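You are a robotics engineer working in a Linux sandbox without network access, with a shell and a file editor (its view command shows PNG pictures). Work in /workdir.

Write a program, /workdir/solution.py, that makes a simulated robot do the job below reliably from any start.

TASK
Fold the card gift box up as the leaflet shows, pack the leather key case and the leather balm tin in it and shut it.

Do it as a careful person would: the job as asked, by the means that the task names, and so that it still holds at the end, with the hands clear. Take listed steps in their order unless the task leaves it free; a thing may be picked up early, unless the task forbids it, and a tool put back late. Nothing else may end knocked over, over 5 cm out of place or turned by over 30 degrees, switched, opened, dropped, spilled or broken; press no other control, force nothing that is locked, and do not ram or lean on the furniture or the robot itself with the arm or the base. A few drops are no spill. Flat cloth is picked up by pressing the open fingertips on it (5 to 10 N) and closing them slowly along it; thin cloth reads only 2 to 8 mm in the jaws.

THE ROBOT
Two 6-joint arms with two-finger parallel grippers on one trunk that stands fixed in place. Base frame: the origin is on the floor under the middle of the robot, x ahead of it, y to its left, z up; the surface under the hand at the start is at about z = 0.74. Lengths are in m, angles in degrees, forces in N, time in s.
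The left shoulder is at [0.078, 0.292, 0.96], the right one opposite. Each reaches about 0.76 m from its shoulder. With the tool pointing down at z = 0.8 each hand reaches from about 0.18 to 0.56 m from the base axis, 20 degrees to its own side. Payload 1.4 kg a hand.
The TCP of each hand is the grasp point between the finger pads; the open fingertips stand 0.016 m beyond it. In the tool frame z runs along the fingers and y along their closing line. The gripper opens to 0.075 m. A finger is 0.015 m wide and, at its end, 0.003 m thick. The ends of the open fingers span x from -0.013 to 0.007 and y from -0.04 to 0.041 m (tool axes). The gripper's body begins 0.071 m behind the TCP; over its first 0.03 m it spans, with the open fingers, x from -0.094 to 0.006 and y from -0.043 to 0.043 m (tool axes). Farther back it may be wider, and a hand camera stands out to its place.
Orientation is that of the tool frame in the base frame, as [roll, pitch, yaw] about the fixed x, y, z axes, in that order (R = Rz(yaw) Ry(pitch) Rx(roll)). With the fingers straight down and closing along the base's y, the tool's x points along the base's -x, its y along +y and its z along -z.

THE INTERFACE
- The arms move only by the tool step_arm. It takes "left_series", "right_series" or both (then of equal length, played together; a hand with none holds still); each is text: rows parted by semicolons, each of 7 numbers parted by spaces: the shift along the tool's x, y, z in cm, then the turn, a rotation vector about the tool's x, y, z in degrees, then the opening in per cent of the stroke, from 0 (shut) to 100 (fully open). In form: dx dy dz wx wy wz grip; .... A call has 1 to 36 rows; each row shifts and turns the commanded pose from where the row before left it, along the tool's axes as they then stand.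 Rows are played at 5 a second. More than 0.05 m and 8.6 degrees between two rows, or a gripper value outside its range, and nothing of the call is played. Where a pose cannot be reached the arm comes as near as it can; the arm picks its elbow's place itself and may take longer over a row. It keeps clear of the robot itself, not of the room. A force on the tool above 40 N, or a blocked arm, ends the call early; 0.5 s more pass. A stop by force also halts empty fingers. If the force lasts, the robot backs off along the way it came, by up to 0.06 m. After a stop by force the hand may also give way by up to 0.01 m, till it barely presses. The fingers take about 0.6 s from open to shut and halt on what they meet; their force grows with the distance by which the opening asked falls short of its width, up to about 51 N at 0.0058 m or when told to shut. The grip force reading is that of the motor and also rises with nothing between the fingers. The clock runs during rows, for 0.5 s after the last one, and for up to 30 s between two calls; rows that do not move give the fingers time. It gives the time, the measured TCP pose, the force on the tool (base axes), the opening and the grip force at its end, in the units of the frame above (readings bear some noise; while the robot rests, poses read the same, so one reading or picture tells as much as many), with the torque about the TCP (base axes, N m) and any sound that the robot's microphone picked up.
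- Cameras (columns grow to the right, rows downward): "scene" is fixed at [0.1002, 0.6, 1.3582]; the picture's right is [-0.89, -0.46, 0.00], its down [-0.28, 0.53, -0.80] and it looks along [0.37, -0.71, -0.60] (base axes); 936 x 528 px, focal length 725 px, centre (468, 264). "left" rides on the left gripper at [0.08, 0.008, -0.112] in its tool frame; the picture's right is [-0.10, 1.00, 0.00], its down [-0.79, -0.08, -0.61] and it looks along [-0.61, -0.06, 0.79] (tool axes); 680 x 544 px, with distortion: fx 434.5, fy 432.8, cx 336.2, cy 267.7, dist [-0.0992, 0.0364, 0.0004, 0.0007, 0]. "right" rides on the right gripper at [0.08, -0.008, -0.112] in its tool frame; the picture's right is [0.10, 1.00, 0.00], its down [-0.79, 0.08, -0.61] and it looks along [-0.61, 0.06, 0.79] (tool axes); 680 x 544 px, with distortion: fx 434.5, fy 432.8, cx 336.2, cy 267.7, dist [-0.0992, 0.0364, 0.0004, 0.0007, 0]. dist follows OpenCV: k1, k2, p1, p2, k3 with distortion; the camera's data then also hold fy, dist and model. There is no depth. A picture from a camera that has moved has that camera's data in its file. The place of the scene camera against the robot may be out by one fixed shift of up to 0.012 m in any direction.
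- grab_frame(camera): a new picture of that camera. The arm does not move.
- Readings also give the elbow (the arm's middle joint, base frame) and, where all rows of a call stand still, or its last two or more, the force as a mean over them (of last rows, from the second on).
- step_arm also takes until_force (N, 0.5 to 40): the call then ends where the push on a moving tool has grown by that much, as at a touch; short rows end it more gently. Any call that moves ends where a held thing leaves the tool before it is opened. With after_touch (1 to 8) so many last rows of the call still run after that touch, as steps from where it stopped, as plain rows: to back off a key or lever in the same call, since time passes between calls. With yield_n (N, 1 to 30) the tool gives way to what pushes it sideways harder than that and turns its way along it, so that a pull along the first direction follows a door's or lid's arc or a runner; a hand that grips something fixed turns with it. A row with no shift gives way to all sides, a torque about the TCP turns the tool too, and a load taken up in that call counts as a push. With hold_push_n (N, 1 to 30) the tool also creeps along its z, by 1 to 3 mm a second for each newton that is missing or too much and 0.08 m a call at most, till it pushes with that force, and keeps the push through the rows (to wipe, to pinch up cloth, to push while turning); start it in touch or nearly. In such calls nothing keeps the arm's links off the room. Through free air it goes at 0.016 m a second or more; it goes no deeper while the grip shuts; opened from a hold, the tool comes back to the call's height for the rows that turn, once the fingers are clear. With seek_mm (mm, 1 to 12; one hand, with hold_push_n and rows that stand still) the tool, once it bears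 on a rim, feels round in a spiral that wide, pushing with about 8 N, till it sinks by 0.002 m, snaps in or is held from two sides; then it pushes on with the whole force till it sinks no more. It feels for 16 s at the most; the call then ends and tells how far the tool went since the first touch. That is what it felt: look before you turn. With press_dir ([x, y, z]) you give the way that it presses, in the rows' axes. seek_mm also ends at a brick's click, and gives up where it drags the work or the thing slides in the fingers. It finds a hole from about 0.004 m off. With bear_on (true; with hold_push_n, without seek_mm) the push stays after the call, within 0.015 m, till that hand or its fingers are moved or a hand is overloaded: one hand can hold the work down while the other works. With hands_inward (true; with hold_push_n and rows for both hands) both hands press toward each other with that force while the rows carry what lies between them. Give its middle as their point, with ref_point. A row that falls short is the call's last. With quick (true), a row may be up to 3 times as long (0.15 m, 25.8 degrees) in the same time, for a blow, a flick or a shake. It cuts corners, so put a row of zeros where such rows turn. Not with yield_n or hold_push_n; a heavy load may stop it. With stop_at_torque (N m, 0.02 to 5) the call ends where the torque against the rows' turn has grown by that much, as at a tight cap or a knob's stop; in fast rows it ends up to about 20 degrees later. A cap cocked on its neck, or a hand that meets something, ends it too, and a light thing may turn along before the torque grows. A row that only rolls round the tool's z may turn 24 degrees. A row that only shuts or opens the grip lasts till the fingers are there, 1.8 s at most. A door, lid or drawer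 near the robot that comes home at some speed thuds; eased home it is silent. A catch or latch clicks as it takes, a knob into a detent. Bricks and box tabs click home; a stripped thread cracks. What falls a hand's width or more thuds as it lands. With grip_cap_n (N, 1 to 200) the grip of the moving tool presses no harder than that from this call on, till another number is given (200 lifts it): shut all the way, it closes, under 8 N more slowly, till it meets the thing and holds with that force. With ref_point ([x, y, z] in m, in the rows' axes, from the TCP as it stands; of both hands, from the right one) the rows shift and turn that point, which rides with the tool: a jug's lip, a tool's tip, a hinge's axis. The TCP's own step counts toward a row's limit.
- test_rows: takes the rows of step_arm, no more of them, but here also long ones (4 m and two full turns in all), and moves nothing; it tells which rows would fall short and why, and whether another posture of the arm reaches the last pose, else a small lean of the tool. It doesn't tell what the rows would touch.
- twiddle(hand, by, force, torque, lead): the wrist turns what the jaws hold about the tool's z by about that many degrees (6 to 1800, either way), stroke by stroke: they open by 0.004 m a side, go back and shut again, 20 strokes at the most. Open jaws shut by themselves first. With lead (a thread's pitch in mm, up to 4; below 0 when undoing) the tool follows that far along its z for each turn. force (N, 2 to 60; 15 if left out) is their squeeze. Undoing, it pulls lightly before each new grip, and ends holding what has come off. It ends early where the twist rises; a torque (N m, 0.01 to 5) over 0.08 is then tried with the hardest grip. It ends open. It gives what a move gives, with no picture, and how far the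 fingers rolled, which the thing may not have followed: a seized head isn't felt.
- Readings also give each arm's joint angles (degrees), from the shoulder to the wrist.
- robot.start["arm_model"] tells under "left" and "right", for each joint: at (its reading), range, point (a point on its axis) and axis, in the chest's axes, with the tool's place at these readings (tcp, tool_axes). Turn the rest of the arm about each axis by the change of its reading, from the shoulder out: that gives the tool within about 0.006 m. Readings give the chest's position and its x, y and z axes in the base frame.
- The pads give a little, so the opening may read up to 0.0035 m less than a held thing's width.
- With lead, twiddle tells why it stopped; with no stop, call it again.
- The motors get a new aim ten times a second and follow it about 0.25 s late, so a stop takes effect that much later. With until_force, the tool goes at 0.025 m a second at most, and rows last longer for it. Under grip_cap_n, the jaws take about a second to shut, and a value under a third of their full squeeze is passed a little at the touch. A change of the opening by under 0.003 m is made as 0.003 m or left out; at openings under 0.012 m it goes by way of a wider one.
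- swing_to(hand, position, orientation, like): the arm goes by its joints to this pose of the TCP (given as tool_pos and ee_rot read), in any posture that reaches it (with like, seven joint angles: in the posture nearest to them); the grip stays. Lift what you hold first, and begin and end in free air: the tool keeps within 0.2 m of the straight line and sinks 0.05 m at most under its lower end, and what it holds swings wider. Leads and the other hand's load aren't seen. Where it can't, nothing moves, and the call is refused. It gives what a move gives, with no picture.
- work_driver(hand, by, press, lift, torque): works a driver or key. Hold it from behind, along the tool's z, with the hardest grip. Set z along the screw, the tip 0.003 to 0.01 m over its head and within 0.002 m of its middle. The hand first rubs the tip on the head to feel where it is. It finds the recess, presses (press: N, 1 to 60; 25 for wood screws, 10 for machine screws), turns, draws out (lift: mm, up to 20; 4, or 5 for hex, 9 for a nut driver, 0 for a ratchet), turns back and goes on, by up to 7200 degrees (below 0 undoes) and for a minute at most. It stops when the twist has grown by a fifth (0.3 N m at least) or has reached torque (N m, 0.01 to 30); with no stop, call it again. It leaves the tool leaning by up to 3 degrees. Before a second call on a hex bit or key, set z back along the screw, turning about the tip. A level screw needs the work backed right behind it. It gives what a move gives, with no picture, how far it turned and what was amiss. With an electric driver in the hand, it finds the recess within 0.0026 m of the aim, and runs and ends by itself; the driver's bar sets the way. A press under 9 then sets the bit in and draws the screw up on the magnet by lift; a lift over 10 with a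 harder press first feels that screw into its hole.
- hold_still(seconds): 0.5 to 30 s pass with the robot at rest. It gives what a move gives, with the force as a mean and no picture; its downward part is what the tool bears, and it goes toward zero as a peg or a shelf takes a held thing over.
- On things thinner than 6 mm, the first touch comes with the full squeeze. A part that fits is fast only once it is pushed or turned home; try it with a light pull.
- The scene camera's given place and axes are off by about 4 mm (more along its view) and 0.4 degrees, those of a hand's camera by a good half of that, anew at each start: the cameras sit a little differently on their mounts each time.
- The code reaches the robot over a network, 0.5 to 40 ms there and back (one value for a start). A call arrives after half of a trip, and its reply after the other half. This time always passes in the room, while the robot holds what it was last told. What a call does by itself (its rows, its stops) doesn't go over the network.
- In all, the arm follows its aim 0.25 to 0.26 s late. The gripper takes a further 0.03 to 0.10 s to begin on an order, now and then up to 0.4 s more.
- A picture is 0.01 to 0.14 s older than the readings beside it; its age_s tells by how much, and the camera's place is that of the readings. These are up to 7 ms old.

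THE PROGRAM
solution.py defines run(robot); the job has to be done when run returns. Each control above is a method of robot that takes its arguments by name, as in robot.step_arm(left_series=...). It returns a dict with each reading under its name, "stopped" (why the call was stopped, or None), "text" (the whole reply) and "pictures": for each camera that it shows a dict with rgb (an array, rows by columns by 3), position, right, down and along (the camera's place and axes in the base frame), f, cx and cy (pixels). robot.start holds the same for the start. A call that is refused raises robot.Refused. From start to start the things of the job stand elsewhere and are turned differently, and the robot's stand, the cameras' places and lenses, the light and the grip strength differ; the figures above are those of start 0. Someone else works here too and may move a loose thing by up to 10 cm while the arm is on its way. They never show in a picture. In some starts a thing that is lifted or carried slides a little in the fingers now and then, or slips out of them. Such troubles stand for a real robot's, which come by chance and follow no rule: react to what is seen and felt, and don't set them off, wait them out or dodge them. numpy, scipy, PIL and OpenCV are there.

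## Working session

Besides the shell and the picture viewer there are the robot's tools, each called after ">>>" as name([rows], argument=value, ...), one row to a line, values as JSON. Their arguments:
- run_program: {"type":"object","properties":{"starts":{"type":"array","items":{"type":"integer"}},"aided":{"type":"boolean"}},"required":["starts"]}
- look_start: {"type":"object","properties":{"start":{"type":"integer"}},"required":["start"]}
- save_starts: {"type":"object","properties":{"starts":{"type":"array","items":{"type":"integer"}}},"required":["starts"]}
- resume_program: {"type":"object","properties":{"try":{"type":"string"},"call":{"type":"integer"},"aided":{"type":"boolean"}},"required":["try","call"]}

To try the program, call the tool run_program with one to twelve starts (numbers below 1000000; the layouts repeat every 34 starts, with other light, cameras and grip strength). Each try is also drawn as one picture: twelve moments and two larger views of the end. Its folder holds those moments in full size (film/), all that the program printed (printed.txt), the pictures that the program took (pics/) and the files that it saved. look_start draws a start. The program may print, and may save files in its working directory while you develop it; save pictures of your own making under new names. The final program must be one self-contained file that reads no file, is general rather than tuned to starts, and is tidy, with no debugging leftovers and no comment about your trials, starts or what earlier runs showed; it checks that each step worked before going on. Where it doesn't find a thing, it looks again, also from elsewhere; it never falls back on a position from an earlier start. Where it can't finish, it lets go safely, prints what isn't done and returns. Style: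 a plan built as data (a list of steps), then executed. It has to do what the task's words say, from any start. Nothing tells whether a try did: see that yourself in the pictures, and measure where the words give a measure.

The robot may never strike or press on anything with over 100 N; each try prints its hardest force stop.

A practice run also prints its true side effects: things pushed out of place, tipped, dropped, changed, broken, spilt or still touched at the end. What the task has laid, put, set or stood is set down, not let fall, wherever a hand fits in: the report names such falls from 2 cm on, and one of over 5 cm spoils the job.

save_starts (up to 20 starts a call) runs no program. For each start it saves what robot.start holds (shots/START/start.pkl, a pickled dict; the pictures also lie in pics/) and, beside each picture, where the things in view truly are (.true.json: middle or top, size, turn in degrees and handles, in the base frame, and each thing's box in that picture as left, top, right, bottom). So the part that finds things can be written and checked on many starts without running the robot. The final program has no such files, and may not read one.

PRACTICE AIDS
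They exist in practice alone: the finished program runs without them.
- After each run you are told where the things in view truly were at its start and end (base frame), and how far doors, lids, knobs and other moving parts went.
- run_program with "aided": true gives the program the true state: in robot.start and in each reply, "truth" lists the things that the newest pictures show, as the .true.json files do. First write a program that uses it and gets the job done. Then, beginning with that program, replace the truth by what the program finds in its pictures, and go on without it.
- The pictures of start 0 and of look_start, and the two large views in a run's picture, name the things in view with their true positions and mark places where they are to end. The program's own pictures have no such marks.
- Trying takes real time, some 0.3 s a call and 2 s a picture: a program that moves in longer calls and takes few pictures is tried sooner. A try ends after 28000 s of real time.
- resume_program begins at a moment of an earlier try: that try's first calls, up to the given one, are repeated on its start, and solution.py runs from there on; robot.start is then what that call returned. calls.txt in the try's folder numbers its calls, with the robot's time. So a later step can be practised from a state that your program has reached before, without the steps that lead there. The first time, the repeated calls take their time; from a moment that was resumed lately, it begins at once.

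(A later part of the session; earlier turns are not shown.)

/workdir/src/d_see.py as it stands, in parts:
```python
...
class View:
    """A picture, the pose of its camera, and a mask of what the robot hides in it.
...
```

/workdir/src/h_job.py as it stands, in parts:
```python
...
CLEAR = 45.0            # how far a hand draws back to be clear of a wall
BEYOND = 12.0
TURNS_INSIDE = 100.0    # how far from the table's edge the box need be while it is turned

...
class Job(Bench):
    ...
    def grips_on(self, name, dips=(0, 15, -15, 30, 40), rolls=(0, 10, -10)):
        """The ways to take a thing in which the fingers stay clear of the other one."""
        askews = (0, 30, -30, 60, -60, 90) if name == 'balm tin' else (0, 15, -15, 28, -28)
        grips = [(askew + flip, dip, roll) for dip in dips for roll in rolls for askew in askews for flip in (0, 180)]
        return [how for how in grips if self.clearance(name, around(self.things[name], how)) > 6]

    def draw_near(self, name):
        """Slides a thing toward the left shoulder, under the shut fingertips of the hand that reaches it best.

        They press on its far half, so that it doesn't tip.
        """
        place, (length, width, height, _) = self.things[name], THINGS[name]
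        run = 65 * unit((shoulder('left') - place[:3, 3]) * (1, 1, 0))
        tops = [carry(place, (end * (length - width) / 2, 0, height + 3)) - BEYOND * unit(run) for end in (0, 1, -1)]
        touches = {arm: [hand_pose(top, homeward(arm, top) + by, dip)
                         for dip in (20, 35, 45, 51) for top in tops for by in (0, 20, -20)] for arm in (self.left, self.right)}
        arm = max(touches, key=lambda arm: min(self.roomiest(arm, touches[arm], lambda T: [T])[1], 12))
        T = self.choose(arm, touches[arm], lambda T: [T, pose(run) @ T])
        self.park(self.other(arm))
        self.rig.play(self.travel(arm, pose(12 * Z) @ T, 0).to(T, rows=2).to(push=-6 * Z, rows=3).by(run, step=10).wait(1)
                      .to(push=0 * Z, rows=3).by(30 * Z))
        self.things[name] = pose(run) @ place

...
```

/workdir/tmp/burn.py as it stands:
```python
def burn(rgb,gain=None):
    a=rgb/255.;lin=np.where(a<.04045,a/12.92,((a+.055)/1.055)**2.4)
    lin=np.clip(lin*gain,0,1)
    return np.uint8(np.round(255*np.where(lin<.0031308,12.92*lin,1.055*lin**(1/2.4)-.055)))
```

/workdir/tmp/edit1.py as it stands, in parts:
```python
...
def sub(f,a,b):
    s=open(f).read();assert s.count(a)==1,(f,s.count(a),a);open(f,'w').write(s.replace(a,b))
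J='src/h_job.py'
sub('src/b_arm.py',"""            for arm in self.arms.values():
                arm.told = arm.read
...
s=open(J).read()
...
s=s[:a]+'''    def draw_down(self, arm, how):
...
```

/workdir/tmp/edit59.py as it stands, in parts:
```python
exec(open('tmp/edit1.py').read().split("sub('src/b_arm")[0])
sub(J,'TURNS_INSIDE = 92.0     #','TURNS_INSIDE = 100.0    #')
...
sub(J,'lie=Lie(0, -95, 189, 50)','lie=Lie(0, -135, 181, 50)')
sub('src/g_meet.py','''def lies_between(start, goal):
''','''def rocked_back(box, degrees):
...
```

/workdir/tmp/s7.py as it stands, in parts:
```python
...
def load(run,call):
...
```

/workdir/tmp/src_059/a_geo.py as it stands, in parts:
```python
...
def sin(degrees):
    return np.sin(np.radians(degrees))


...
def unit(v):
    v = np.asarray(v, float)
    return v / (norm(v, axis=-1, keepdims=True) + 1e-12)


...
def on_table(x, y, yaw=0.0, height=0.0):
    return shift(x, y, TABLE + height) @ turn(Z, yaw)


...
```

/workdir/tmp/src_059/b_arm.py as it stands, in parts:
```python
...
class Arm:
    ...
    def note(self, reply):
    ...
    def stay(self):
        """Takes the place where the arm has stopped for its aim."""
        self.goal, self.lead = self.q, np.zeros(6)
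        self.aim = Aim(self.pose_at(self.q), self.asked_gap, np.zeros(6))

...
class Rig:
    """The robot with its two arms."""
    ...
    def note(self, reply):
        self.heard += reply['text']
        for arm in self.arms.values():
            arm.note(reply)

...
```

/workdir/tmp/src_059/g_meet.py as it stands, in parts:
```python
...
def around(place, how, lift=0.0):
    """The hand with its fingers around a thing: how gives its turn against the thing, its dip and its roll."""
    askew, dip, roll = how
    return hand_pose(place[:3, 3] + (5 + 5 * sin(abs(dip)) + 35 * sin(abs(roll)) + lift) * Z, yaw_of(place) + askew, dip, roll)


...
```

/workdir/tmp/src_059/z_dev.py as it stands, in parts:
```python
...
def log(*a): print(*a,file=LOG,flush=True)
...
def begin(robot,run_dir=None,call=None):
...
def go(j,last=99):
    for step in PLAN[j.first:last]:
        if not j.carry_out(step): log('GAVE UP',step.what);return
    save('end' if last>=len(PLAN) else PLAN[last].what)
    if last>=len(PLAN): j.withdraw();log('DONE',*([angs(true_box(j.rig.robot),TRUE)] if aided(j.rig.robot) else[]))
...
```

>>> run_program(starts=[174,201,208,210,214,230,231,235], aided=true)

```text
start 174: the program ran to its end; ended at 143 s after 68 calls; force stops 0; side effects: none; picture: runs/061_start174/film.png
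truly, at the start (base frame, m): card gift box middle [0.479, -0.181, 0.741], turned 177.0 degrees; leather key case middle [0.637, 0.129, 0.75], turned 115.0 degrees; card gift box inside top [0.479, -0.182, 0.743], turned 177.0 degrees; leather balm tin middle [0.508, 0.139, 0.75], turned -89.0 degrees; card gift box lid flap middle [0.464, -0.442, 0.741], turned to 0.0 degrees (shut 90.0, open 0.0); card gift box right lid wing middle [0.368, -0.357, 0.741], turned to 0.0 degrees (shut 90.0, open 0.0); card gift box lid middle [0.469, -0.36, 0.741], turned to -0.0 degrees (shut 90.0, open 0.0); card gift box right back ear middle [0.362, -0.266, 0.741], turned to 0.0 degrees (shut 90.0, open 0.0); card gift box left lid wing middle [0.569, -0.368, 0.741], turned to 0.0 degrees (shut 90.0, open 0.0); card gift box back wall middle [0.474, -0.273, 0.741], turned to -0.0 degrees (shut 90.0, open 0.0); card gift box right side middle [0.367, -0.174, 0.741], turned to -0.0 degrees (shut 90.0, open 0.0); card gift box left back ear middle [0.585, -0.279, 0.741], turned to 0.0 degrees (shut 90.0, open 0.0)
truly, at the end (base frame, m): card gift box middle [0.479, -0.181, 0.741], turned 177.0 degrees; leather key case middle [0.495, 0.371, 0.75], turned 174.0 degrees; card gift box inside top [0.479, -0.182, 0.743], turned 177.0 degrees; leather balm tin middle [0.385, 0.372, 0.75], turned 92.0 degrees; card gift box right lid wing middle [0.368, -0.357, 0.741], turned to 0.0 degrees (shut 90.0, open 0.0); card gift box right back ear middle [0.362, -0.266, 0.741], turned to 0.0 degrees (shut 90.0, open 0.0); card gift box lid flap middle [0.464, -0.442, 0.741], turned to 0.0 degrees (shut 90.0, open 0.0); card gift box lid middle [0.469, -0.36, 0.741], turned to -0.0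 degrees (shut 90.0, open 0.0); card gift box back wall middle [0.474, -0.273, 0.741], turned to -0.0 degrees (shut 90.0, open 0.0); card gift box right side middle [0.367, -0.174, 0.741], turned to -0.0 degrees (shut 90.0, open 0.0); card gift box left lid wing middle [0.569, -0.368, 0.741], turned to 0.0 degrees (shut 90.0, open 0.0); card gift box inner wall middle [0.487, -0.031, 0.741], turned to -0.0 degrees (shut 90.0, open 0.0); card gift box wall top middle [0.486, -0.06, 0.741], turned to -0.0 degrees (shut 90.0, open 0.0)
truly, parts that move: card gift box lid flap turns from 90 (shut) to 0 (open) degrees: 0 at the start, 0 to 0 on the way, 0 at the end; card gift box right lid wing turns from 90 (shut) to 0 (open) degrees: 0 at the start, 0 to 0 on the way, 0 at the end; card gift box lid turns from 90 (shut) to 0 (open) degrees: -0 at the start, -0 to -0 on the way, -0 at the end; card gift box right back ear turns from 90 (shut) to 0 (open) degrees: 0 at the start, 0 to 0 on the way, 0 at the end; card gift box left lid wing turns from 90 (shut) to 0 (open) degrees: 0 at the start, 0 to 0 on the way, 0 at the end; card gift box back wall turns from 90 (shut) to 0 (open) degrees: -0 at the start, -0 to -0 on the way, -0 at the end; card gift box right side turns from 90 (shut) to 0 (open) degrees: -0 at the start, -0 to -0 on the way, -0 at the end; card gift box left back ear turns from 90 (shut) to 0 (open) degrees: 0 at the start, 0 to 0 on the way, 0 at the end

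start 201: the program ran to its end; ended at 129 s after 67 calls; force stops 0; side effects: none; picture: runs/061_start201/film.png
truly, at the start (base frame, m): card gift box middle [0.534, -0.169, 0.741], turned 173.0 degrees; leather key case middle [0.633, 0.062, 0.75], turned 161.0 degrees; card gift box inside top [0.533, -0.17, 0.743], turned 173.0 degrees; leather balm tin middle [0.471, 0.056, 0.75], turned -90.0 degrees; card gift box right back ear middle [0.411, -0.246, 0.741], turned to 0.0 degrees (shut 90.0, open 0.0); card gift box right side middle [0.422, -0.155, 0.741], turned to -0.0 degrees (shut 90.0, open 0.0); card gift box right lid wing middle [0.411, -0.337, 0.741], turned to 0.0 degrees (shut 90.0, open 0.0); card gift box right front ear middle [0.434, -0.063, 0.741], turned to -0.0 degrees (shut 90.0, open 0.0); card gift box back wall middle [0.522, -0.26, 0.741], turned to -0.0 degrees (shut 90.0, open 0.0); card gift box lid middle [0.512, -0.347, 0.741], turned to -0.0 degrees (shut 90.0, open 0.0); card gift box front wall middle [0.545, -0.077, 0.741], turned to -0.0 degrees (shut 90.0, open 0.0); card gift box wall top middle [0.548, -0.048, 0.741], turned to -0.0 degrees (shut 90.0, open 0.0); card gift box inner wall middle [0.552, -0.02, 0.741], turned to -0.0 degrees (shut 90.0, open 0.0); card gift box lid flap middle [0.502, -0.428, 0.741], turned to 0.0 degrees (shut 90.0, open 0.0); card gift box left back ear middle [0.634, -0.273, 0.741], turned to 0.0 degrees (shut 90.0, open 0.0); card gift box left side middle [0.645, -0.182, 0.741], turned to -0.0 degrees (shut 90.0, open 0.0)
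truly, at the end (base frame, m): card gift box middle [0.534, -0.169, 0.741], turned 173.0 degrees; leather key case middle [0.484, 0.371, 0.75], turned -180.0 degrees; leather balm tin middle [0.376, 0.374, 0.75], turned -89.0 degrees; card gift box right lid wing middle [0.411, -0.337, 0.741], turned to 0.0 degrees (shut 90.0, open 0.0); card gift box lid flap middle [0.502, -0.428, 0.741], turned to 0.0 degrees (shut 90.0, open 0.0); card gift box right back ear middle [0.411, -0.246, 0.741], turned to 0.0 degrees (shut 90.0, open 0.0); card gift box lid middle [0.512, -0.347, 0.741], turned to -0.0 degrees (shut 90.0, open 0.0); card gift box back wall middle [0.522, -0.26, 0.741], turned to -0.0 degrees (shut 90.0, open 0.0); card gift box right side middle [0.422, -0.155, 0.741], turned to -0.0 degrees (shut 90.0, open 0.0); card gift box inner wall middle [0.552, -0.02, 0.741], turned to -0.0 degrees (shut 90.0, open 0.0); card gift box left lid wing middle [0.612, -0.362, 0.741], turned to 0.0 degrees (shut 90.0, open 0.0); card gift box wall top middle [0.548, -0.048, 0.741], turned to -0.0 degrees (shut 90.0, open 0.0); card gift box right front ear middle [0.434, -0.063, 0.741], turned to -0.0 degrees (shut 90.0, open 0.0)
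truly, parts that move: card gift box right back ear turns from 90 (shut) to 0 (open) degrees: 0 at the start, 0 to 0 on the way, 0 at the end; card gift box right side turns from 90 (shut) to 0 (open) degrees: -0 at the start, -0 to -0 on the way, -0 at the end; card gift box right lid wing turns from 90 (shut) to 0 (open) degrees: 0 at the start, 0 to 0 on the way, 0 at the end; card gift box right front ear turns from 90 (shut) to 0 (open) degrees: -0 at the start, -0 to -0 on the way, -0 at the end; card gift box back wall turns from 90 (shut) to 0 (open) degrees: -0 at the start, -0 to -0 on the way, -0 at the end; card gift box lid turns from 90 (shut) to 0 (open) degrees: -0 at the start, -0 to -0 on the way, -0 at the end; card gift box front wall turns from 90 (shut) to 0 (open) degrees: -0 at the start, -0 to -0 on the way, -0 at the end; card gift box wall top turns from 90 (shut) to 0 (open) degrees: -0 at the start, -0 to -0 on the way, -0 at the end

start 208: the program ran to its end; ended at 147 s after 70 calls; force stops 0; side effects: none; picture: runs/061_start208/film.png
truly, at the start (base frame, m): card gift box middle [0.479, -0.181, 0.741], turned 177.0 degrees; leather key case middle [0.637, 0.129, 0.75], turned 115.0 degrees; card gift box inside top [0.479, -0.182, 0.743], turned 177.0 degrees; leather balm tin middle [0.508, 0.139, 0.75], turned -89.0 degrees; card gift box right side middle [0.367, -0.174, 0.741], turned to -0.0 degrees (shut 90.0, open 0.0); card gift box right back ear middle [0.362, -0.266, 0.741], turned to 0.0 degrees (shut 90.0, open 0.0); card gift box right front ear middle [0.372, -0.082, 0.741], turned to -0.0 degrees (shut 90.0, open 0.0); card gift box back wall middle [0.474, -0.273, 0.741], turned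 to -0.0 degrees (shut 90.0, open 0.0); card gift box right lid wing middle [0.368, -0.357, 0.741], turned to 0.0 degrees (shut 90.0, open 0.0); card gift box front wall middle [0.484, -0.088, 0.741], turned to -0.0 degrees (shut 90.0, open 0.0); card gift box wall top middle [0.486, -0.06, 0.741], turned to -0.0 degrees (shut 90.0, open 0.0); card gift box lid middle [0.469, -0.36, 0.741], turned to -0.0 degrees (shut 90.0, open 0.0); card gift box inner wall middle [0.487, -0.031, 0.741], turned to -0.0 degrees (shut 90.0, open 0.0); card gift box left side middle [0.591, -0.187, 0.741], turned to -0.0 degrees (shut 90.0, open 0.0); card gift box left back ear middle [0.585, -0.279, 0.741], turned to 0.0 degrees (shut 90.0, open 0.0); card gift box left front ear middle [0.596, -0.095, 0.741], turned to -0.0 degrees (shut 90.0, open 0.0)
truly, at the end (base frame, m): card gift box middle [0.479, -0.181, 0.741], turned 177.0 degrees; leather key case middle [0.482, 0.374, 0.75], turned 4.0 degrees; card gift box inside top [0.479, -0.182, 0.743], turned 177.0 degrees; leather balm tin middle [0.382, 0.374, 0.75], turned 92.0 degrees; card gift box right lid wing middle [0.368, -0.357, 0.741], turned to 0.0 degrees (shut 90.0, open 0.0); card gift box right back ear middle [0.362, -0.266, 0.741], turned to 0.0 degrees (shut 90.0, open 0.0); card gift box lid flap middle [0.464, -0.442, 0.741], turned to 0.0 degrees (shut 90.0, open 0.0); card gift box lid middle [0.469, -0.36, 0.741], turned to -0.0 degrees (shut 90.0, open 0.0); card gift box back wall middle [0.474, -0.273, 0.741], turned to -0.0 degrees (shut 90.0, open 0.0); card gift box right side middle [0.367, -0.174, 0.741], turned to -0.0 degrees (shut 90.0, open 0.0); card gift box left lid wing middle [0.569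, -0.368, 0.741], turned to 0.0 degrees (shut 90.0, open 0.0); card gift box inner wall middle [0.487, -0.031, 0.741], turned to -0.0 degrees (shut 90.0, open 0.0); card gift box left back ear middle [0.585, -0.279, 0.741], turned to 0.0 degrees (shut 90.0, open 0.0)
truly, parts that move: card gift box right side turns from 90 (shut) to 0 (open) degrees: -0 at the start, -0 to -0 on the way, -0 at the end; card gift box right back ear turns from 90 (shut) to 0 (open) degrees: 0 at the start, 0 to 0 on the way, 0 at the end; card gift box right front ear turns from 90 (shut) to 0 (open) degrees: -0 at the start, -0 to -0 on the way, -0 at the end; card gift box back wall turns from 90 (shut) to 0 (open) degrees: -0 at the start, -0 to -0 on the way, -0 at the end; card gift box right lid wing turns from 90 (shut) to 0 (open) degrees: 0 at the start, 0 to 0 on the way, 0 at the end; card gift box front wall turns from 90 (shut) to 0 (open) degrees: -0 at the start, -0 to -0 on the way, -0 at the end; card gift box wall top turns from 90 (shut) to 0 (open) degrees: -0 at the start, -0 to -0 on the way, -0 at the end; card gift box lid turns from 90 (shut) to 0 (open) degrees: -0 at the start, -0 to -0 on the way, -0 at the end

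start 210: the program ran to its end; ended at 143 s after 72 calls; force stops 0; side effects: none; picture: runs/061_start210/film.png
truly, at the start (base frame, m): card gift box middle [0.493, -0.204, 0.741], turned -149.0 degrees; leather key case middle [0.638, 0.017, 0.75], turned 158.0 degrees; card gift box inside top [0.494, -0.206, 0.743], turned -149.0 degrees; leather balm tin middle [0.477, 0.091, 0.75], turned -96.0 degrees; card gift box right lid wing middle [0.501, -0.412, 0.741], turned to 0.0 degrees (shut 90.0, open 0.0); card gift box right back ear middle [0.445, -0.341, 0.741], turned to 0.0 degrees (shut 90.0, open 0.0); card gift box right side middle [0.397, -0.262, 0.741], turned to -0.0 degrees (shut 90.0, open 0.0); card gift box lid middle [0.586, -0.358, 0.741], turned to -0.0 degrees (shut 90.0, open 0.0); card gift box lid flap middle [0.629, -0.428, 0.741], turned to 0.0 degrees (shut 90.0, open 0.0); card gift box back wall middle [0.541, -0.283, 0.741], turned to -0.0 degrees (shut 90.0, open 0.0); card gift box right front ear middle [0.35, -0.183, 0.741], turned to -0.0 degrees (shut 90.0, open 0.0)
truly, at the end (base frame, m): card gift box middle [0.493, -0.204, 0.741], turned -149.0 degrees; leather key case middle [0.492, 0.366, 0.75], turned 179.0 degrees; card gift box inside top [0.494, -0.206, 0.743], turned -149.0 degrees; leather balm tin middle [0.388, 0.367, 0.75], turned -96.0 degrees; card gift box right back ear middle [0.445, -0.341, 0.741], turned to 0.0 degrees (shut 90.0, open 0.0); card gift box right side middle [0.397, -0.262, 0.741], turned to -0.0 degrees (shut 90.0, open 0.0); card gift box right lid wing middle [0.501, -0.412, 0.741], turned to 0.0 degrees (shut 90.0, open 0.0); card gift box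 back wall middle [0.541, -0.283, 0.741], turned to -0.0 degrees (shut 90.0, open 0.0); card gift box lid middle [0.586, -0.358, 0.741], turned to -0.0 degrees (shut 90.0, open 0.0); card gift box front wall middle [0.446, -0.125, 0.741], turned to -0.0 degrees (shut 90.0, open 0.0)
truly, parts that move: card gift box right lid wing turns from 90 (shut) to 0 (open) degrees: 0 at the start, 0 to 0 on the way, 0 at the end; card gift box right back ear turns from 90 (shut) to 0 (open) degrees: 0 at the start, 0 to 0 on the way, 0 at the end; card gift box right side turns from 90 (shut) to 0 (open) degrees: -0 at the start, -0 to -0 on the way, -0 at the end; card gift box lid turns from 90 (shut) to 0 (open) degrees: -0 at the start, -0 to -0 on the way, -0 at the end; card gift box lid flap turns from 90 (shut) to 0 (open) degrees: 0 at the start, 0 to 0 on the way, 0 at the end; card gift box back wall turns from 90 (shut) to 0 (open) degrees: -0 at the start, -0 to -0 on the way, -0 at the end; card gift box right front ear turns from 90 (shut) to 0 (open) degrees: -0 at the start, -0 to -0 on the way, -0 at the end; card gift box front wall turns from 90 (shut) to 0 (open) degrees: -0 at the start, -0 to -0 on the way, -0 at the end

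start 214: the program ran to its end; ended at 144 s after 70 calls; force stops 0; side effects: none; picture: runs/061_start214/film.png
truly, at the start (base frame, m): card gift box middle [0.483, 0.036, 0.741], turned -177.0 degrees; leather key case middle [0.642, 0.298, 0.75], turned -112.0 degrees; card gift box inside top [0.483, 0.034, 0.743], turned -177.0 degrees; leather balm tin middle [0.507, 0.284, 0.75], turned -108.0 degrees; card gift box right front ear middle [0.367, 0.123, 0.741], turned to -0.0 degrees (shut 90.0, open 0.0); card gift box inner wall middle [0.476, 0.185, 0.741], turned to -0.0 degrees (shut 90.0, open 0.0); card gift box wall top middle [0.478, 0.157, 0.741], turned to -0.0 degrees (shut 90.0, open 0.0); card gift box front wall middle [0.479, 0.128, 0.741], turned to -0.0 degrees (shut 90.0, open 0.0); card gift box right side middle [0.371, 0.031, 0.741], turned to -0.0 degrees (shut 90.0, open 0.0); card gift box lid flap middle [0.494, -0.226, 0.741], turned to 0.0 degrees (shut 90.0, open 0.0); card gift box right lid wing middle [0.39, -0.151, 0.741], turned to 0.0 degrees (shut 90.0, open 0.0); card gift box lid middle [0.491, -0.143, 0.741], turned to -0.0 degrees (shut 90.0, open 0.0); card gift box left front ear middle [0.591, 0.133, 0.741], turned to -0.0 degrees (shut 90.0, open 0.0); card gift box right back ear middle [0.375, -0.061, 0.741], turned to 0.0 degrees (shut 90.0, open 0.0); card gift box left lid wing middle [0.592, -0.142, 0.741], turned to 0.0 degrees (shut 90.0, open 0.0); card gift box back wall middle [0.487, -0.057, 0.741], turned to -0.0 degrees (shut 90.0, open 0.0)
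truly, at the end (base frame, m): card gift box middle [0.483, 0.036, 0.741], turned -177.0 degrees; leather key case middle [0.482, 0.374, 0.75], turned 0.0 degrees; leather balm tin middle [0.383, 0.374, 0.75], turned -107.0 degrees; card gift box inner wall middle [0.476, 0.185, 0.741], turned to -0.0 degrees (shut 90.0, open 0.0); card gift box wall top middle [0.478, 0.157, 0.741], turned to -0.0 degrees (shut 90.0, open 0.0); card gift box front wall middle [0.479, 0.128, 0.741], turned to -0.0 degrees (shut 90.0, open 0.0); card gift box right front ear middle [0.367, 0.123, 0.741], turned to -0.0 degrees (shut 90.0, open 0.0); card gift box left front ear middle [0.591, 0.133, 0.741], turned to -0.0 degrees (shut 90.0, open 0.0); card gift box right side middle [0.371, 0.031, 0.741], turned to -0.0 degrees (shut 90.0, open 0.0); card gift box left side middle [0.595, 0.041, 0.741], turned to -0.0 degrees (shut 90.0, open 0.0); card gift box right lid wing middle [0.39, -0.151, 0.741], turned to 0.0 degrees (shut 90.0, open 0.0); card gift box lid flap middle [0.494, -0.226, 0.741], turned to 0.0 degrees (shut 90.0, open 0.0); card gift box back wall middle [0.487, -0.057, 0.741], turned to -0.0 degrees (shut 90.0, open 0.0)
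truly, parts that move: card gift box right front ear turns from 90 (shut) to 0 (open) degrees: -0 at the start, -0 to -0 on the way, -0 at the end; card gift box inner wall turns from 90 (shut) to 0 (open) degrees: -0 at the start, -0 to -0 on the way, -0 at the end; card gift box wall top turns from 90 (shut) to 0 (open) degrees: -0 at the start, -0 to -0 on the way, -0 at the end; card gift box front wall turns from 90 (shut) to 0 (open) degrees: -0 at the start, -0 to -0 on the way, -0 at the end; card gift box right side turns from 90 (shut) to 0 (open) degrees: -0 at the start, -0 to -0 on the way, -0 at the end; card gift box lid flap turns from 90 (shut) to 0 (open) degrees: 0 at the start, 0 to 0 on the way, 0 at the end; card gift box right lid wing turns from 90 (shut) to 0 (open) degrees: 0 at the start, 0 to 0 on the way, 0 at the end; card gift box lid turns from 90 (shut) to 0 (open) degrees: -0 at the start, -0 to -0 on the way, -0 at the end

start 230: the program ran to its end; ended at 175 s after 83 calls; force stops 0; side effects: none; picture: runs/061_start230/film.png
truly, at the start (base frame, m): card gift box middle [0.467, -0.198, 0.741], turned -12.0 degrees; leather key case middle [0.637, 0.137, 0.75], turned -71.0 degrees; card gift box inside top [0.468, -0.196, 0.743], turned -12.0 degrees; leather balm tin middle [0.533, 0.134, 0.75], turned -120.0 degrees; card gift box left side middle [0.358, -0.174, 0.741], turned to -0.0 degrees (shut 90.0, open 0.0); card gift box left back ear middle [0.377, -0.085, 0.741], turned to 0.0 degrees (shut 90.0, open 0.0); card gift box left front ear middle [0.339, -0.265, 0.741], turned to -0.0 degrees (shut 90.0, open 0.0); card gift box left lid wing middle [0.406, 0.002, 0.741], turned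 to 0.0 degrees (shut 90.0, open 0.0); card gift box back wall middle [0.487, -0.107, 0.741], turned to -0.0 degrees (shut 90.0, open 0.0); card gift box front wall middle [0.448, -0.288, 0.741], turned to -0.0 degrees (shut 90.0, open 0.0); card gift box wall top middle [0.442, -0.316, 0.741], turned to -0.0 degrees (shut 90.0, open 0.0); card gift box inner wall middle [0.436, -0.344, 0.741], turned to -0.0 degrees (shut 90.0, open 0.0); card gift box lid middle [0.505, -0.022, 0.741], turned to -0.0 degrees (shut 90.0, open 0.0); card gift box right side middle [0.577, -0.221, 0.741], turned to -0.0 degrees (shut 90.0, open 0.0); card gift box right back ear middle [0.596, -0.131, 0.741], turned to 0.0 degrees (shut 90.0, open 0.0); card gift box right front ear middle [0.558, -0.311, 0.741], turned to -0.0 degrees (shut 90.0, open 0.0)
truly, at the end (base frame, m): card gift box middle [0.467, -0.198, 0.741], turned -12.0 degrees; leather key case middle [0.489, 0.366, 0.75], turned -171.0 degrees; leather balm tin middle [0.38, 0.367, 0.75], turned 61.0 degrees; card gift box left front ear middle [0.339, -0.265, 0.741], turned to -0.0 degrees (shut 90.0, open 0.0); card gift box inner wall middle [0.436, -0.344, 0.741], turned to -0.0 degrees (shut 90.0, open 0.0); card gift box wall top middle [0.442, -0.316, 0.741], turned to -0.0 degrees (shut 90.0, open 0.0); card gift box lid flap middle [0.522, 0.058, 0.741], turned to 0.0 degrees (shut 90.0, open 0.0); card gift box front wall middle [0.448, -0.288, 0.741], turned to -0.0 degrees (shut 90.0, open 0.0); card gift box left side middle [0.358, -0.174, 0.741], turned to -0.0 degrees (shut 90.0, open 0.0); card gift box lid middle [0.505, -0.022, 0.741], turned to -0.0 degrees (shut 90.0, open 0.0); card gift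 box right front ear middle [0.558, -0.311, 0.741], turned to -0.0 degrees (shut 90.0, open 0.0); card gift box right lid wing middle [0.604, -0.04, 0.741], turned to 0.0 degrees (shut 90.0, open 0.0)
truly, parts that move: card gift box left side turns from 90 (shut) to 0 (open) degrees: -0 at the start, -0 to -0 on the way, -0 at the end; card gift box left back ear turns from 90 (shut) to 0 (open) degrees: 0 at the start, 0 to 0 on the way, 0 at the end; card gift box left front ear turns from 90 (shut) to 0 (open) degrees: -0 at the start, -0 to -0 on the way, -0 at the end; card gift box left lid wing turns from 90 (shut) to 0 (open) degrees: 0 at the start, 0 to 0 on the way, 0 at the end; card gift box back wall turns from 90 (shut) to 0 (open) degrees: -0 at the start, -0 to -0 on the way, -0 at the end; card gift box front wall turns from 90 (shut) to 0 (open) degrees: -0 at the start, -0 to -0 on the way, -0 at the end; card gift box wall top turns from 90 (shut) to 0 (open) degrees: -0 at the start, -0 to -0 on the way, -0 at the end; card gift box inner wall turns from 90 (shut) to 0 (open) degrees: -0 at the start, -0 to -0 on the way, -0 at the end
Trying to put the balm tin aside: the balm tin is not between the fingers

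start 231: the program ran to its end; ended at 146 s after 70 calls; force stops 0; side effects: none; picture: runs/061_start231/film.png
truly, at the start (base frame, m): card gift box middle [0.52, -0.066, 0.741], turned 163.0 degrees; leather key case middle [0.639, 0.24, 0.75], turned 111.0 degrees; card gift box inside top [0.519, -0.067, 0.743], turned 163.0 degrees; leather balm tin middle [0.544, 0.222, 0.75], turned -114.0 degrees; card gift box right back ear middle [0.386, -0.122, 0.741], turned to 0.0 degrees (shut 90.0, open 0.0); card gift box right lid wing middle [0.371, -0.212, 0.741], turned to 0.0 degrees (shut 90.0, open 0.0); card gift box right side middle [0.412, -0.034, 0.741], turned to -0.0 degrees (shut 90.0, open 0.0); card gift box back wall middle [0.494, -0.154, 0.741], turned to -0.0 degrees (shut 90.0, open 0.0); card gift box lid middle [0.469, -0.238, 0.741], turned to -0.0 degrees (shut 90.0, open 0.0); card gift box right front ear middle [0.439, 0.055, 0.741], turned to -0.0 degrees (shut 90.0, open 0.0); card gift box lid flap middle [0.446, -0.317, 0.741], turned to 0.0 degrees (shut 90.0, open 0.0); card gift box front wall middle [0.546, 0.023, 0.741], turned to -0.0 degrees (shut 90.0, open 0.0); card gift box left lid wing middle [0.565, -0.269, 0.741], turned to 0.0 degrees (shut 90.0, open 0.0); card gift box left back ear middle [0.601, -0.186, 0.741], turned to 0.0 degrees (shut 90.0, open 0.0); card gift box wall top middle [0.554, 0.05, 0.741], turned to -0.0 degrees (shut 90.0, open 0.0); card gift box left side middle [0.627, -0.098, 0.741], turned to -0.0 degrees (shut 90.0, open 0.0)
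truly, at the end (base frame, m): card gift box middle [0.52, -0.066, 0.741], turned 163.0 degrees; leather key case middle [0.535, 0.367, 0.75], turned 162.0 degrees; leather balm tin middle [0.432, 0.37, 0.75], turned 67.0 degrees; card gift box inner wall middle [0.562, 0.078, 0.741], turned to -0.0 degrees (shut 90.0, open 0.0); card gift box right front ear middle [0.439, 0.055, 0.741], turned to -0.0 degrees (shut 90.0, open 0.0); card gift box lid flap middle [0.446, -0.317, 0.741], turned to 0.0 degrees (shut 90.0, open 0.0); card gift box wall top middle [0.554, 0.05, 0.741], turned to -0.0 degrees (shut 90.0, open 0.0); card gift box right lid wing middle [0.371, -0.212, 0.741], turned to 0.0 degrees (shut 90.0, open 0.0); card gift box front wall middle [0.546, 0.023, 0.741], turned to -0.0 degrees (shut 90.0, open 0.0); card gift box lid middle [0.469, -0.238, 0.741], turned to -0.0 degrees (shut 90.0, open 0.0); card gift box right side middle [0.412, -0.034, 0.741], turned to -0.0 degrees (shut 90.0, open 0.0); card gift box right back ear middle [0.386, -0.122, 0.741], turned to 0.0 degrees (shut 90.0, open 0.0); card gift box left front ear middle [0.654, -0.009, 0.741], turned to -0.0 degrees (shut 90.0, open 0.0); card gift box left lid wing middle [0.565, -0.269, 0.741], turned to 0.0 degrees (shut 90.0, open 0.0)
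truly, parts that move: card gift box right back ear turns from 90 (shut) to 0 (open) degrees: 0 at the start, 0 to 0 on the way, 0 at the end; card gift box right lid wing turns from 90 (shut) to 0 (open) degrees: 0 at the start, 0 to 0 on the way, 0 at the end; card gift box right side turns from 90 (shut) to 0 (open) degrees: -0 at the start, -0 to -0 on the way, -0 at the end; card gift box back wall turns from 90 (shut) to 0 (open) degrees: -0 at the start, -0 to -0 on the way, -0 at the end; card gift box lid turns from 90 (shut) to 0 (open) degrees: -0 at the start, -0 to -0 on the way, -0 at the end; card gift box right front ear turns from 90 (shut) to 0 (open) degrees: -0 at the start, -0 to -0 on the way, -0 at the end; card gift box lid flap turns from 90 (shut) to 0 (open) degrees: 0 at the start, 0 to 0 on the way, 0 at the end; card gift box front wall turns from 90 (shut) to 0 (open) degrees: -0 at the start, -0 to -0 on the way, -0 at the end

start 235: the program ran to its end; ended at 146 s after 71 calls; force stops 0; side effects: none; picture: runs/061_start235/film.png
truly, at the start (base frame, m): card gift box middle [0.534, -0.169, 0.741], turned 173.0 degrees; leather key case middle [0.633, 0.062, 0.75], turned 161.0 degrees; card gift box inside top [0.533, -0.17, 0.743], turned 173.0 degrees; leather balm tin middle [0.471, 0.056, 0.75], turned -90.0 degrees; card gift box right side middle [0.422, -0.155, 0.741], turned to -0.0 degrees (shut 90.0, open 0.0); card gift box right back ear middle [0.411, -0.246, 0.741], turned to 0.0 degrees (shut 90.0, open 0.0); card gift box right front ear middle [0.434, -0.063, 0.741], turned to -0.0 degrees (shut 90.0, open 0.0); card gift box right lid wing middle [0.411, -0.337, 0.741], turned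 to 0.0 degrees (shut 90.0, open 0.0); card gift box back wall middle [0.522, -0.26, 0.741], turned to -0.0 degrees (shut 90.0, open 0.0); card gift box front wall middle [0.545, -0.077, 0.741], turned to -0.0 degrees (shut 90.0, open 0.0); card gift box lid middle [0.512, -0.347, 0.741], turned to -0.0 degrees (shut 90.0, open 0.0); card gift box wall top middle [0.548, -0.048, 0.741], turned to -0.0 degrees (shut 90.0, open 0.0); card gift box inner wall middle [0.552, -0.02, 0.741], turned to -0.0 degrees (shut 90.0, open 0.0); card gift box lid flap middle [0.502, -0.428, 0.741], turned to 0.0 degrees (shut 90.0, open 0.0); card gift box left side middle [0.645, -0.182, 0.741], turned to -0.0 degrees (shut 90.0, open 0.0); card gift box left back ear middle [0.634, -0.273, 0.741], turned to 0.0 degrees (shut 90.0, open 0.0)
truly, at the end (base frame, m): card gift box middle [0.534, -0.169, 0.741], turned 173.0 degrees; leather key case middle [0.484, 0.373, 0.75], turned -179.0 degrees; card gift box inside top [0.533, -0.17, 0.743], turned 173.0 degrees; leather balm tin middle [0.382, 0.372, 0.75], turned -89.0 degrees; card gift box right lid wing middle [0.411, -0.337, 0.741], turned to 0.0 degrees (shut 90.0, open 0.0); card gift box lid flap middle [0.502, -0.428, 0.741], turned to 0.0 degrees (shut 90.0, open 0.0); card gift box right back ear middle [0.411, -0.246, 0.741], turned to 0.0 degrees (shut 90.0, open 0.0); card gift box lid middle [0.512, -0.347, 0.741], turned to -0.0 degrees (shut 90.0, open 0.0); card gift box back wall middle [0.522, -0.26, 0.741], turned to -0.0 degrees (shut 90.0, open 0.0); card gift box right side middle [0.422, -0.155, 0.741], turned to -0.0 degrees (shut 90.0, open 0.0); card gift box inner wall middle [0.552, -0.02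, 0.741], turned to -0.0 degrees (shut 90.0, open 0.0); card gift box left lid wing middle [0.612, -0.362, 0.741], turned to 0.0 degrees (shut 90.0, open 0.0); card gift box wall top middle [0.548, -0.048, 0.741], turned to -0.0 degrees (shut 90.0, open 0.0)
truly, parts that move: card gift box right side turns from 90 (shut) to 0 (open) degrees: -0 at the start, -0 to -0 on the way, -0 at the end; card gift box right back ear turns from 90 (shut) to 0 (open) degrees: 0 at the start, 0 to 0 on the way, 0 at the end; card gift box right front ear turns from 90 (shut) to 0 (open) degrees: -0 at the start, -0 to -0 on the way, -0 at the end; card gift box right lid wing turns from 90 (shut) to 0 (open) degrees: 0 at the start, 0 to 0 on the way, 0 at the end; card gift box back wall turns from 90 (shut) to 0 (open) degrees: -0 at the start, -0 to -0 on the way, -0 at the end; card gift box front wall turns from 90 (shut) to 0 (open) degrees: -0 at the start, -0 to -0 on the way, -0 at the end; card gift box lid turns from 90 (shut) to 0 (open) degrees: -0 at the start, -0 to -0 on the way, -0 at the end; card gift box wall top turns from 90 (shut) to 0 (open) degrees: -0 at the start, -0 to -0 on the way, -0 at the end
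```

```bash
cd /workdir; for s in 174 201 208 210 214 230 231 235; do echo "== $s"; grep "OLD\|calibrated\|find key\|draw_near\|PRINT\|take:[46]" runs/061_start$s/log.txt | cut -c1-125 | tail -n +2; done
```

```text
== 174
  9 calibrated 5 miss 1.24 483 -187 176 table [336 492 724 -268 14] line 400 gauge [4 -6] -1.1 lens [0. 0. 0.] [0. 0. 0.]
  44 calibrated 21 miss 1.41 488 -187 176 table [340 492 728 -264 14] line 400 gauge [10 -6] -0.4 lens [ 2.3  0.9 -1.6] [-1. 
  51 take:4 L[-5 -326 2] a[-2 0 1] F[-1 0 0] g74.6/0 | 488 -187 176  
  52 take:6 L[-4 -327 0] a[-2 1 4] F[2 -1 1] g50.8/24 | 488 -187 176  
  58 find key case 0.66 [642 130] 116 err [-7 8] 1 z750
  63 take:4 L[-131 -326 12] a[-2 0 0] F[0 0 1] g75.0/0 | 488 -187 176  
  64 take:6 L[-134 -325 11] a[1 -1 1] F[0 0 0] g48.5/24 | 488 -187 176  
  68 find key case 0.70 [500 372] 172 err [-8 7] -1 z750
== 201
  44 calibrated 21 miss 1.25 531 -175 172 table [324 440 764 -164 -16] line 400 gauge [-3 -7] -0.7 lens [ 1.3  2.2 -0.9] [0. 
  50 take:4 L[92 -217 4] a[-1 0 0] F[0 1 1] g75.0/0 | 531 -175 172  
  51 take:6 L[93 -218 0] a[-2 1 3] F[3 -1 0] g50.8/22 | 531 -175 172  
  57 find key case 0.69 [628 62] 160 err [-5 8] 0 z750
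  62 take:4 L[-64 -249 6] a[-1 1 1] F[4 -1 1] g75.0/0 | 531 -175 172  
  63 take:6 L[-64 -250 4] a[-1 1 2] F[3 -1 1] g47.4/21 | 531 -175 172  
  67 find key case 0.68 [480 374] -2 err [-7 9] -1 z750
== 208
  44 calibrated 21 miss 1.39 488 -187 176 table [336 492 728 -264 14] line 400 gauge [10 -6] -0.3 lens [-1.7  0.4  3. ] [ 0.4
  51 take:4 L[-8 -326 4] a[1 0 0] F[1 -1 0] g74.9/0 | 488 -187 176  
  52 take:6 L[-7 -326 1] a[0 0 2] F[2 -1 0] g50.8/23 | 488 -187 176  
  58 find key case 0.62 [640 132] 116 err [-8 10] 1 z750
   chose draw_near:11 L [[ -0   0   0 651] [  0   1.   -0 128] [ room 17
  59 draw_near:13 L[-81 -339 53] a[2 0 -2] F[1 0 -4] g0.0/40 | 488 -187 176  
  61 find key case 0.64 [590 144] 117 err [-6 7] -1 z750
  63 find key case 0.63 [590 144] 117 err [-6 7] -1 z750
  65 take:4 L[-81 -337 9] a[1 0 1] F[0 1 2] g74.9/0 | 488 -187 176  
  66 take:6 L[-81 -337 8] a[0 1 2] F[4 0 1] g48.8/24 | 488 -187 176  
  70 find key case 0.65 [486 376] 3 err [-9 8] -1 z750
== 210
  44 calibrated 21 miss 1.40 495 -203 211 table [328 448 748 -256 8] line 400 gauge [2 1] -0.1 lens [ 1.9 -0.9 -1. ] [-0.8 -0
  51 take:4 L[-135 -267 3] a[-2 -1 1] F[-1 1 0] g74.5/0 | 495 -203 211  
  52 take:6 L[-134 -268 -1] a[-2 0 4] F[-1 1 0] g50.8/25 | 495 -203 211  
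  58 find key case 0.62 [634 26] 159 err [-7 9] 1 z750
   chose draw_near:11 L [[ -0   0   0 620] [  0   0  -0  30] [ - room 13
  59 draw_near:13 L[-192 -188 55] a[0 -1 -3] F[0 0 -1] g0.0/41 | 495 -203 211  
  61 find key case 0.65 [586 50] 158 err [-5 7] -0 z750
  63 find key case 0.64 [584 52] 158 err [-7 9] -0 z750
  67 take:4 L[-207 -173 4] a[0 0 2] F[0 0 0] g75.0/0 | 495 -203 211  
  68 take:6 L[-207 -174 1] a[-1 1 5] F[-1 2 0] g47.5/25 | 495 -203 211  
  72 find key case 0.71 [486 376] -2 err [-10 9] -0 z750
== 214
  43 calibrated 22 miss 1.44 483 30 182 table [324 644 740 -56 -14] line 400 gauge [0 -5] -0.2 lens [-4.   1.3  3.3] [ 1.7 -0
  49 take:4 L[-30 -250 2] a[-1 0 2] F[-1 0 1] g75.0/0 | 483 30 182  
  50 take:6 L[-29 -251 1] a[-3 0 3] F[2 0 1] g51.0/22 | 483 30 182  
  56 find key case 0.76 [638 296] 68 err [-5 4] -0 z750
   chose draw_near:11 L [[ -0   0.    0 650. ] [  0.    1.   -0. room 50
  57 draw_near:13 L[-114 -261 53] a[1 0 -2] F[-8 1 -2] g0.0/39 | 483 30 182  
  59 find key case 0.73 [580 296] 68 err [-4 4] -0 z750
  61 find key case 0.72 [582 296] 68 err [-2 4] -0 z750
  65 take:4 L[-108 -261 3] a[-2 -1 0] F[0 -1 0] g75.0/0 | 483 30 182  
  66 take:6 L[-108 -261 0] a[-2 -1 3] F[2 -1 0] g47.5/20 | 483 30 182  
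  70 find key case 0.72 [480 374] -2 err [-3 5] -1 z750
== 230
  43 calibrated 22 miss 1.20 463 -195 348 table [320 496 712 -180 -6] line 400 gauge [-5 2] -0.3 lens [-1.4  1.9  2. ] [-0.1 
  49 take:4 L[-11 339 5] a[3 0 -1] F[1 0 1] g75.0/0 | 463 -195 348  
  50 take:6 L[-12 338 1] a[4 1 3] F[1 0 0] g0.0/8 | 463 -195 348  
PRINT Trying to put the balm tin aside: the balm tin is not between the fingers
  64 take:4 L[-10 389 2] a[1 1 2] F[2 0 0] g74.8/0 | 463 -195 348  
  65 take:6 L[-10 390 -1] a[2 0 4] F[-1 0 1] g50.8/26 | 463 -195 348  
  71 find key case 0.68 [628 144] 108 err [-6 6] -1 z750
   chose draw_near:11 L [[ -0   0   0 639] [  0   1.   -0 140] [ room 33
  72 draw_near:13 L[38 369 54] a[-1 1 -2] F[3 0 -1] g0.0/31 | 463 -195 348  
  74 find key case 0.74 [576 158] 108 err [-4 3] 0 z750
  76 find key case 0.73 [576 158] 108 err [-4 3] 0 z750
  78 take:4 L[36 370 10] a[-1 -1 0] F[-1 0 2] g74.8/0 | 463 -195 348  
  79 take:6 L[36 371 6] a[0 -2 3] F[0 0 1] g51.7/24 | 463 -195 348  
  83 find key case 0.69 [480 372] 9 err [-8 4] 0 z750
== 231
  43 calibrated 22 miss 1.59 531 -66 163 table [384 600 804 -124 -10] line 400 gauge [11 0] -0.0 lens [-0.8 -4.   0.2] [ 1.2 
  50 take:4 L[65 -287 3] a[0 0 0] F[-1 -1 0] g74.6/0 | 531 -66 163  
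  51 take:6 L[67 -287 -1] a[-2 0 4] F[0 0 0] g50.9/23 | 531 -66 163  
  57 find key case 0.66 [644 246] 111 err [-6 6] 0 z750
   chose draw_near:11 L [[ -0   0   0 655] [  0   1.   -0 244] [ room 31
  58 draw_near:13 L[29 -321 55] a[3 1 -4] F[2 0 -4] g0.0/42 | 531 -66 163  
  60 find key case 0.68 [588 252] 113 err [-5 6] -0 z750
  62 find key case 0.69 [588 252] 113 err [-5 6] -0 z750
  65 take:4 L[36 -321 8] a[0 1 2] F[8 1 2] g74.9/0 | 531 -66 163  
  66 take:6 L[34 -321 7] a[2 1 3] F[3 1 1] g51.8/21 | 531 -66 163  
  70 find key case 0.70 [540 374] 162 err [-6 7] 0 z750
== 235
  44 calibrated 21 miss 1.15 533 -176 172 table [328 440 764 -164 -14] line 400 gauge [-1 -7] -0.6 lens [-2.6 -1.1  3.8] [-0.
  50 take:4 L[93 -217 3] a[-1 0 0] F[-1 1 0] g74.5/0 | 533 -176 172  
  51 take:6 L[94 -217 2] a[-2 -1 2] F[2 -1 1] g51.0/23 | 533 -176 172  
  57 find key case 0.69 [630 62] 162 err [-4 8] 2 z750
   chose draw_near:11 L [[ -0   0   0 616] [  0   0  -0  65] [ - room 25
  58 draw_near:13 L[8 -267 53] a[4 0 -1] F[3 0 -4] g0.0/41 | 533 -176 172  
  60 find key case 0.71 [578 82] 160 err [-4 5] -1 z750
  62 find key case 0.70 [580 82] 160 err [-2 5] -1 z750
  66 take:4 L[-14 -261 7] a[1 -1 -1] F[0 1 0] g75.0/0 | 533 -176 172  
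  67 take:6 L[-13 -260 5] a[0 -1 1] F[0 0 0] g47.5/22 | 533 -176 172  
  71 find key case 0.68 [480 374] -2 err [-8 7] -2 z750
```

```bash
cd /workdir && tail -3 runs/059_start174/calls.txt | cut -c1-120; python3 - <<'E'
exec(open('tmp/edit1.py').read().split("sub('src/b_arm")[0])
J='src/h_job.py'
sub(J,'BEYOND = 12.0\n','')
sub(J,'- BEYOND * unit(run)','- 12 * unit(run)')
E
cat > dev/x31.py <<'E'
def experiment(robot):
    j=begin(robot,'059_start174',56)
    for a in (j.left,j.right):
        a.note(robot.start);a.told=a.read;a.asked_gap=a.gap;a.trim=np.zeros(6);a.stay();a.adrift=True
    j.things['key case']=on_table(640,74,132)
    go(j,3)
E
dev/mk.sh dev/x31.py
```

```text
133 257.6 s step_arm
134 258.9 s step_arm
135 263.9 s step_arm
```

>>> resume_program(try="059_start174", call=135, aided=true)

```text
start 174: the program ran to its end; ended at 363 s after 49 calls; force stops 0; side effects: none; picture: runs/062_start174/film.png
truly, at the start (base frame, m): card gift box middle [0.479, -0.181, 0.741], turned 177.0 degrees; leather key case middle [0.637, 0.129, 0.75], turned 115.0 degrees; card gift box inside top [0.479, -0.182, 0.743], turned 177.0 degrees; leather balm tin middle [0.508, 0.139, 0.75], turned -89.0 degrees; card gift box lid flap middle [0.464, -0.442, 0.741], turned to 0.0 degrees (shut 90.0, open 0.0); card gift box right lid wing middle [0.368, -0.357, 0.741], turned to 0.0 degrees (shut 90.0, open 0.0); card gift box lid middle [0.469, -0.36, 0.741], turned to -0.0 degrees (shut 90.0, open 0.0); card gift box right back ear middle [0.362, -0.266, 0.741], turned to 0.0 degrees (shut 90.0, open 0.0); card gift box left lid wing middle [0.569, -0.368, 0.741], turned to 0.0 degrees (shut 90.0, open 0.0); card gift box back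 wall middle [0.474, -0.273, 0.741], turned to -0.0 degrees (shut 90.0, open 0.0); card gift box right side middle [0.367, -0.174, 0.741], turned to -0.0 degrees (shut 90.0, open 0.0); card gift box left back ear middle [0.585, -0.279, 0.741], turned to 0.0 degrees (shut 90.0, open 0.0)
truly, at the end (base frame, m): card gift box middle [0.479, -0.181, 0.741], turned 177.0 degrees; leather key case middle [0.492, 0.368, 0.75], turned 180.0 degrees; card gift box inside top [0.479, -0.182, 0.743], turned 177.0 degrees; leather balm tin middle [0.38, 0.375, 0.75], turned 92.0 degrees; card gift box right lid wing middle [0.368, -0.357, 0.741], turned to 0.0 degrees (shut 90.0, open 0.0); card gift box right back ear middle [0.362, -0.266, 0.741], turned to 0.0 degrees (shut 90.0, open 0.0); card gift box lid flap middle [0.464, -0.442, 0.741], turned to 0.0 degrees (shut 90.0, open 0.0); card gift box lid middle [0.469, -0.36, 0.741], turned to -0.0 degrees (shut 90.0, open 0.0); card gift box back wall middle [0.474, -0.273, 0.741], turned to -0.0 degrees (shut 90.0, open 0.0); card gift box right side middle [0.367, -0.174, 0.741], turned to -0.0 degrees (shut 90.0, open 0.0); card gift box left lid wing middle [0.569, -0.368, 0.741], turned to 0.0 degrees (shut 90.0, open 0.0); card gift box inner wall middle [0.487, -0.031, 0.741], turned to -0.0 degrees (shut 90.0, open 0.0); card gift box wall top middle [0.486, -0.06, 0.741], turned to -0.0 degrees (shut 90.0, open 0.0)
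truly, parts that move: card gift box lid flap turns from 90 (shut) to 0 (open) degrees: 0 at the start, 0 to 0 on the way, 0 at the end; card gift box right lid wing turns from 90 (shut) to 0 (open) degrees: 0 at the start, 0 to 0 on the way, 0 at the end; card gift box lid turns from 90 (shut) to 0 (open) degrees: -0 at the start, -0 to -0 on the way, -0 at the end; card gift box right back ear turns from 90 (shut) to 0 (open) degrees: 0 at the start, 0 to 0 on the way, 0 at the end; card gift box left lid wing turns from 90 (shut) to 0 (open) degrees: 0 at the start, 0 to 0 on the way, 0 at the end; card gift box back wall turns from 90 (shut) to 0 (open) degrees: -0 at the start, -0 to -0 on the way, -0 at the end; card gift box right side turns from 90 (shut) to 0 (open) degrees: -0 at the start, -0 to -0 on the way, -0 at the end; card gift box left back ear turns from 90 (shut) to 0 (open) degrees: 0 at the start, 0 to 0 on the way, 0 at the end
Trying to put the key case aside: the key case stood on its edge
Trying to put the key case aside: the key case is not between the fingers
```

```bash
cd /workdir && grep -v "relieve\|back_off" runs/062_start174/log.txt | cut -c1-130
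```

```text
STEP put the key case aside call 56 t=264 12:40:51
  60 find key case 0.40 [646 70] 132 err [-11 17] -1 z764
   chose put_aside:20 L ((15, 40, 0), 180) room 21
  61 take:2 L[-139 -267 40] a[-2 1 2] F[-1 1 1] g75.0/0 | 488 -187 176  
  64 take:4 L[-139 -266 6] a[-2 -1 1] F[-1 1 1] g75.0/0 | 488 -187 176  
  65 take:6 L[-138 -266 2] a[-3 0 4] F[0 0 1] g19.6/22 | 488 -187 176  
  66 lay_flat:4 L[-81 -336 79] a[2 -2 -2] F[-5 1 -1] g50.5/0 | 488 -187 176  
PRINT Trying to put the key case aside: the key case stood on its edge
  75 look L m0.000 s4425 490 -185 176  | err [-1 -2] -0.2  m0.000 
  77 find key case 0.67 [588 120] 146 err [-7 6] -0 z750
  79 find key case 0.67 [588 122] 146 err [-7 8] -0 z750
   chose put_aside:20 L ((-28, 15, -10), 180) room 13
  80 take:2 L[-79 -315 46] a[0 0 0] F[2 -1 0] g74.5/0 | 488 -187 176  
  81 take:4 L[-78 -315 9] a[-1 0 2] F[0 0 0] g74.5/0 | 488 -187 176  
   STOP 82 stopped in row 3 (left hand): the held thing left the tool; the commanded pose is now the measured one
  83 take:6 L[-83 -313 17] a[4 -2 -6] F[5 -1 3] g0.0/40 | 488 -187 176  
PRINT Trying to put the key case aside: the key case is not between the fingers
  94 look L m0.000 s4474 491 -184 176  | err [-2 -2] -0.1  m0.000 
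  96 find key case 0.66 [608 132] 132 err [-6 5] -1 z750
   chose put_aside:20 L ((0, 30, 0), 180) room 24
  97 take:2 L[-98 -327 40] a[-1 1 1] F[-3 1 2] g75.0/0 | 488 -187 176  
  100 take:4 L[-97 -326 6] a[-2 0 0] F[0 0 1] g75.0/0 | 488 -187 176  
  101 take:6 L[-97 -326 1] a[-2 0 5] F[3 0 0] g47.4/24 | 488 -187 176  
  102 put_aside:27 L[25 -557 7] a[2 -4 -1] F[-4 0 3] g47.1/23 | 488 -187 176  
  103 put_aside:28 L[26 -562 58] a[0 1 -2] F[0 1 -2] g75.0/0 | 488 -187 176  
  105 find key case 0.71 [496 370] -2 err [-9 8] -1 z750
STEP fold one side up call 105 t=363 12:43:36
```

```bash
cd /workdir && python3 - <<'E'
exec(open('tmp/edit1.py').read().split("sub('src/b_arm")[0])
J='src/h_job.py'
sub(J,"for dip in dips for roll in rolls for askew","for roll in rolls for dip in dips for askew")
sub('src/g_meet.py',"35 * sin(abs(roll))","18 * sin(abs(roll))")
E
cat tmp/burn.py > dev/x32.py; cat >> dev/x32.py <<'E'
import json
def is_start(robot,d):
    return all(norm(np.array(robot.start['pictures'][c]['position'])-json.load(open('/workdir/%s/pics/000_%s.json'%(d,c)))['position'])<2e-4 for c in('left','right','scene'))
def experiment(robot):
    global ATTEMPTS
    ATTEMPTS=4
    side=next((s for n,s in((300,'left'),(301,'left'),(303,'right')) if is_start(robot,'shots/%d'%n)),None)
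    if side:
        log('BURN',side);plain_picture=Rig.picture;gain=[]
        def picture(self,camera):
            p=plain_picture(self,camera)
            if camera!=side: return p
            if not gain:
                v=View(p,np.eye(4));wood=np.median(p['rgb'][:300,:,2][((v.pale<.1)&(v.light>25))[:300]])
                gain.append((((225/255+.055)/(wood/255+.055)))**2.4);log('gain',gain)
            return dict(p,rgb=burn(cv2.GaussianBlur(p['rgb'],(0,0),.6),gain[0]))
        Rig.picture=picture
    go(begin(robot))
E
dev/mk.sh dev/all.py; time dev/dry.sh 2>&1 | cut -c1-170 | tail; dev/mk.sh dev/x32.py; ls shots/300/pics
```

```text
000_left.json
000_left.png
000_left.true.json
000_right.json
000_right.png
000_right.true.json
000_scene.json
000_scene.png
000_scene.true.json
real	3m54.088s
user	7m30.344s
sys	0m2.013s
```

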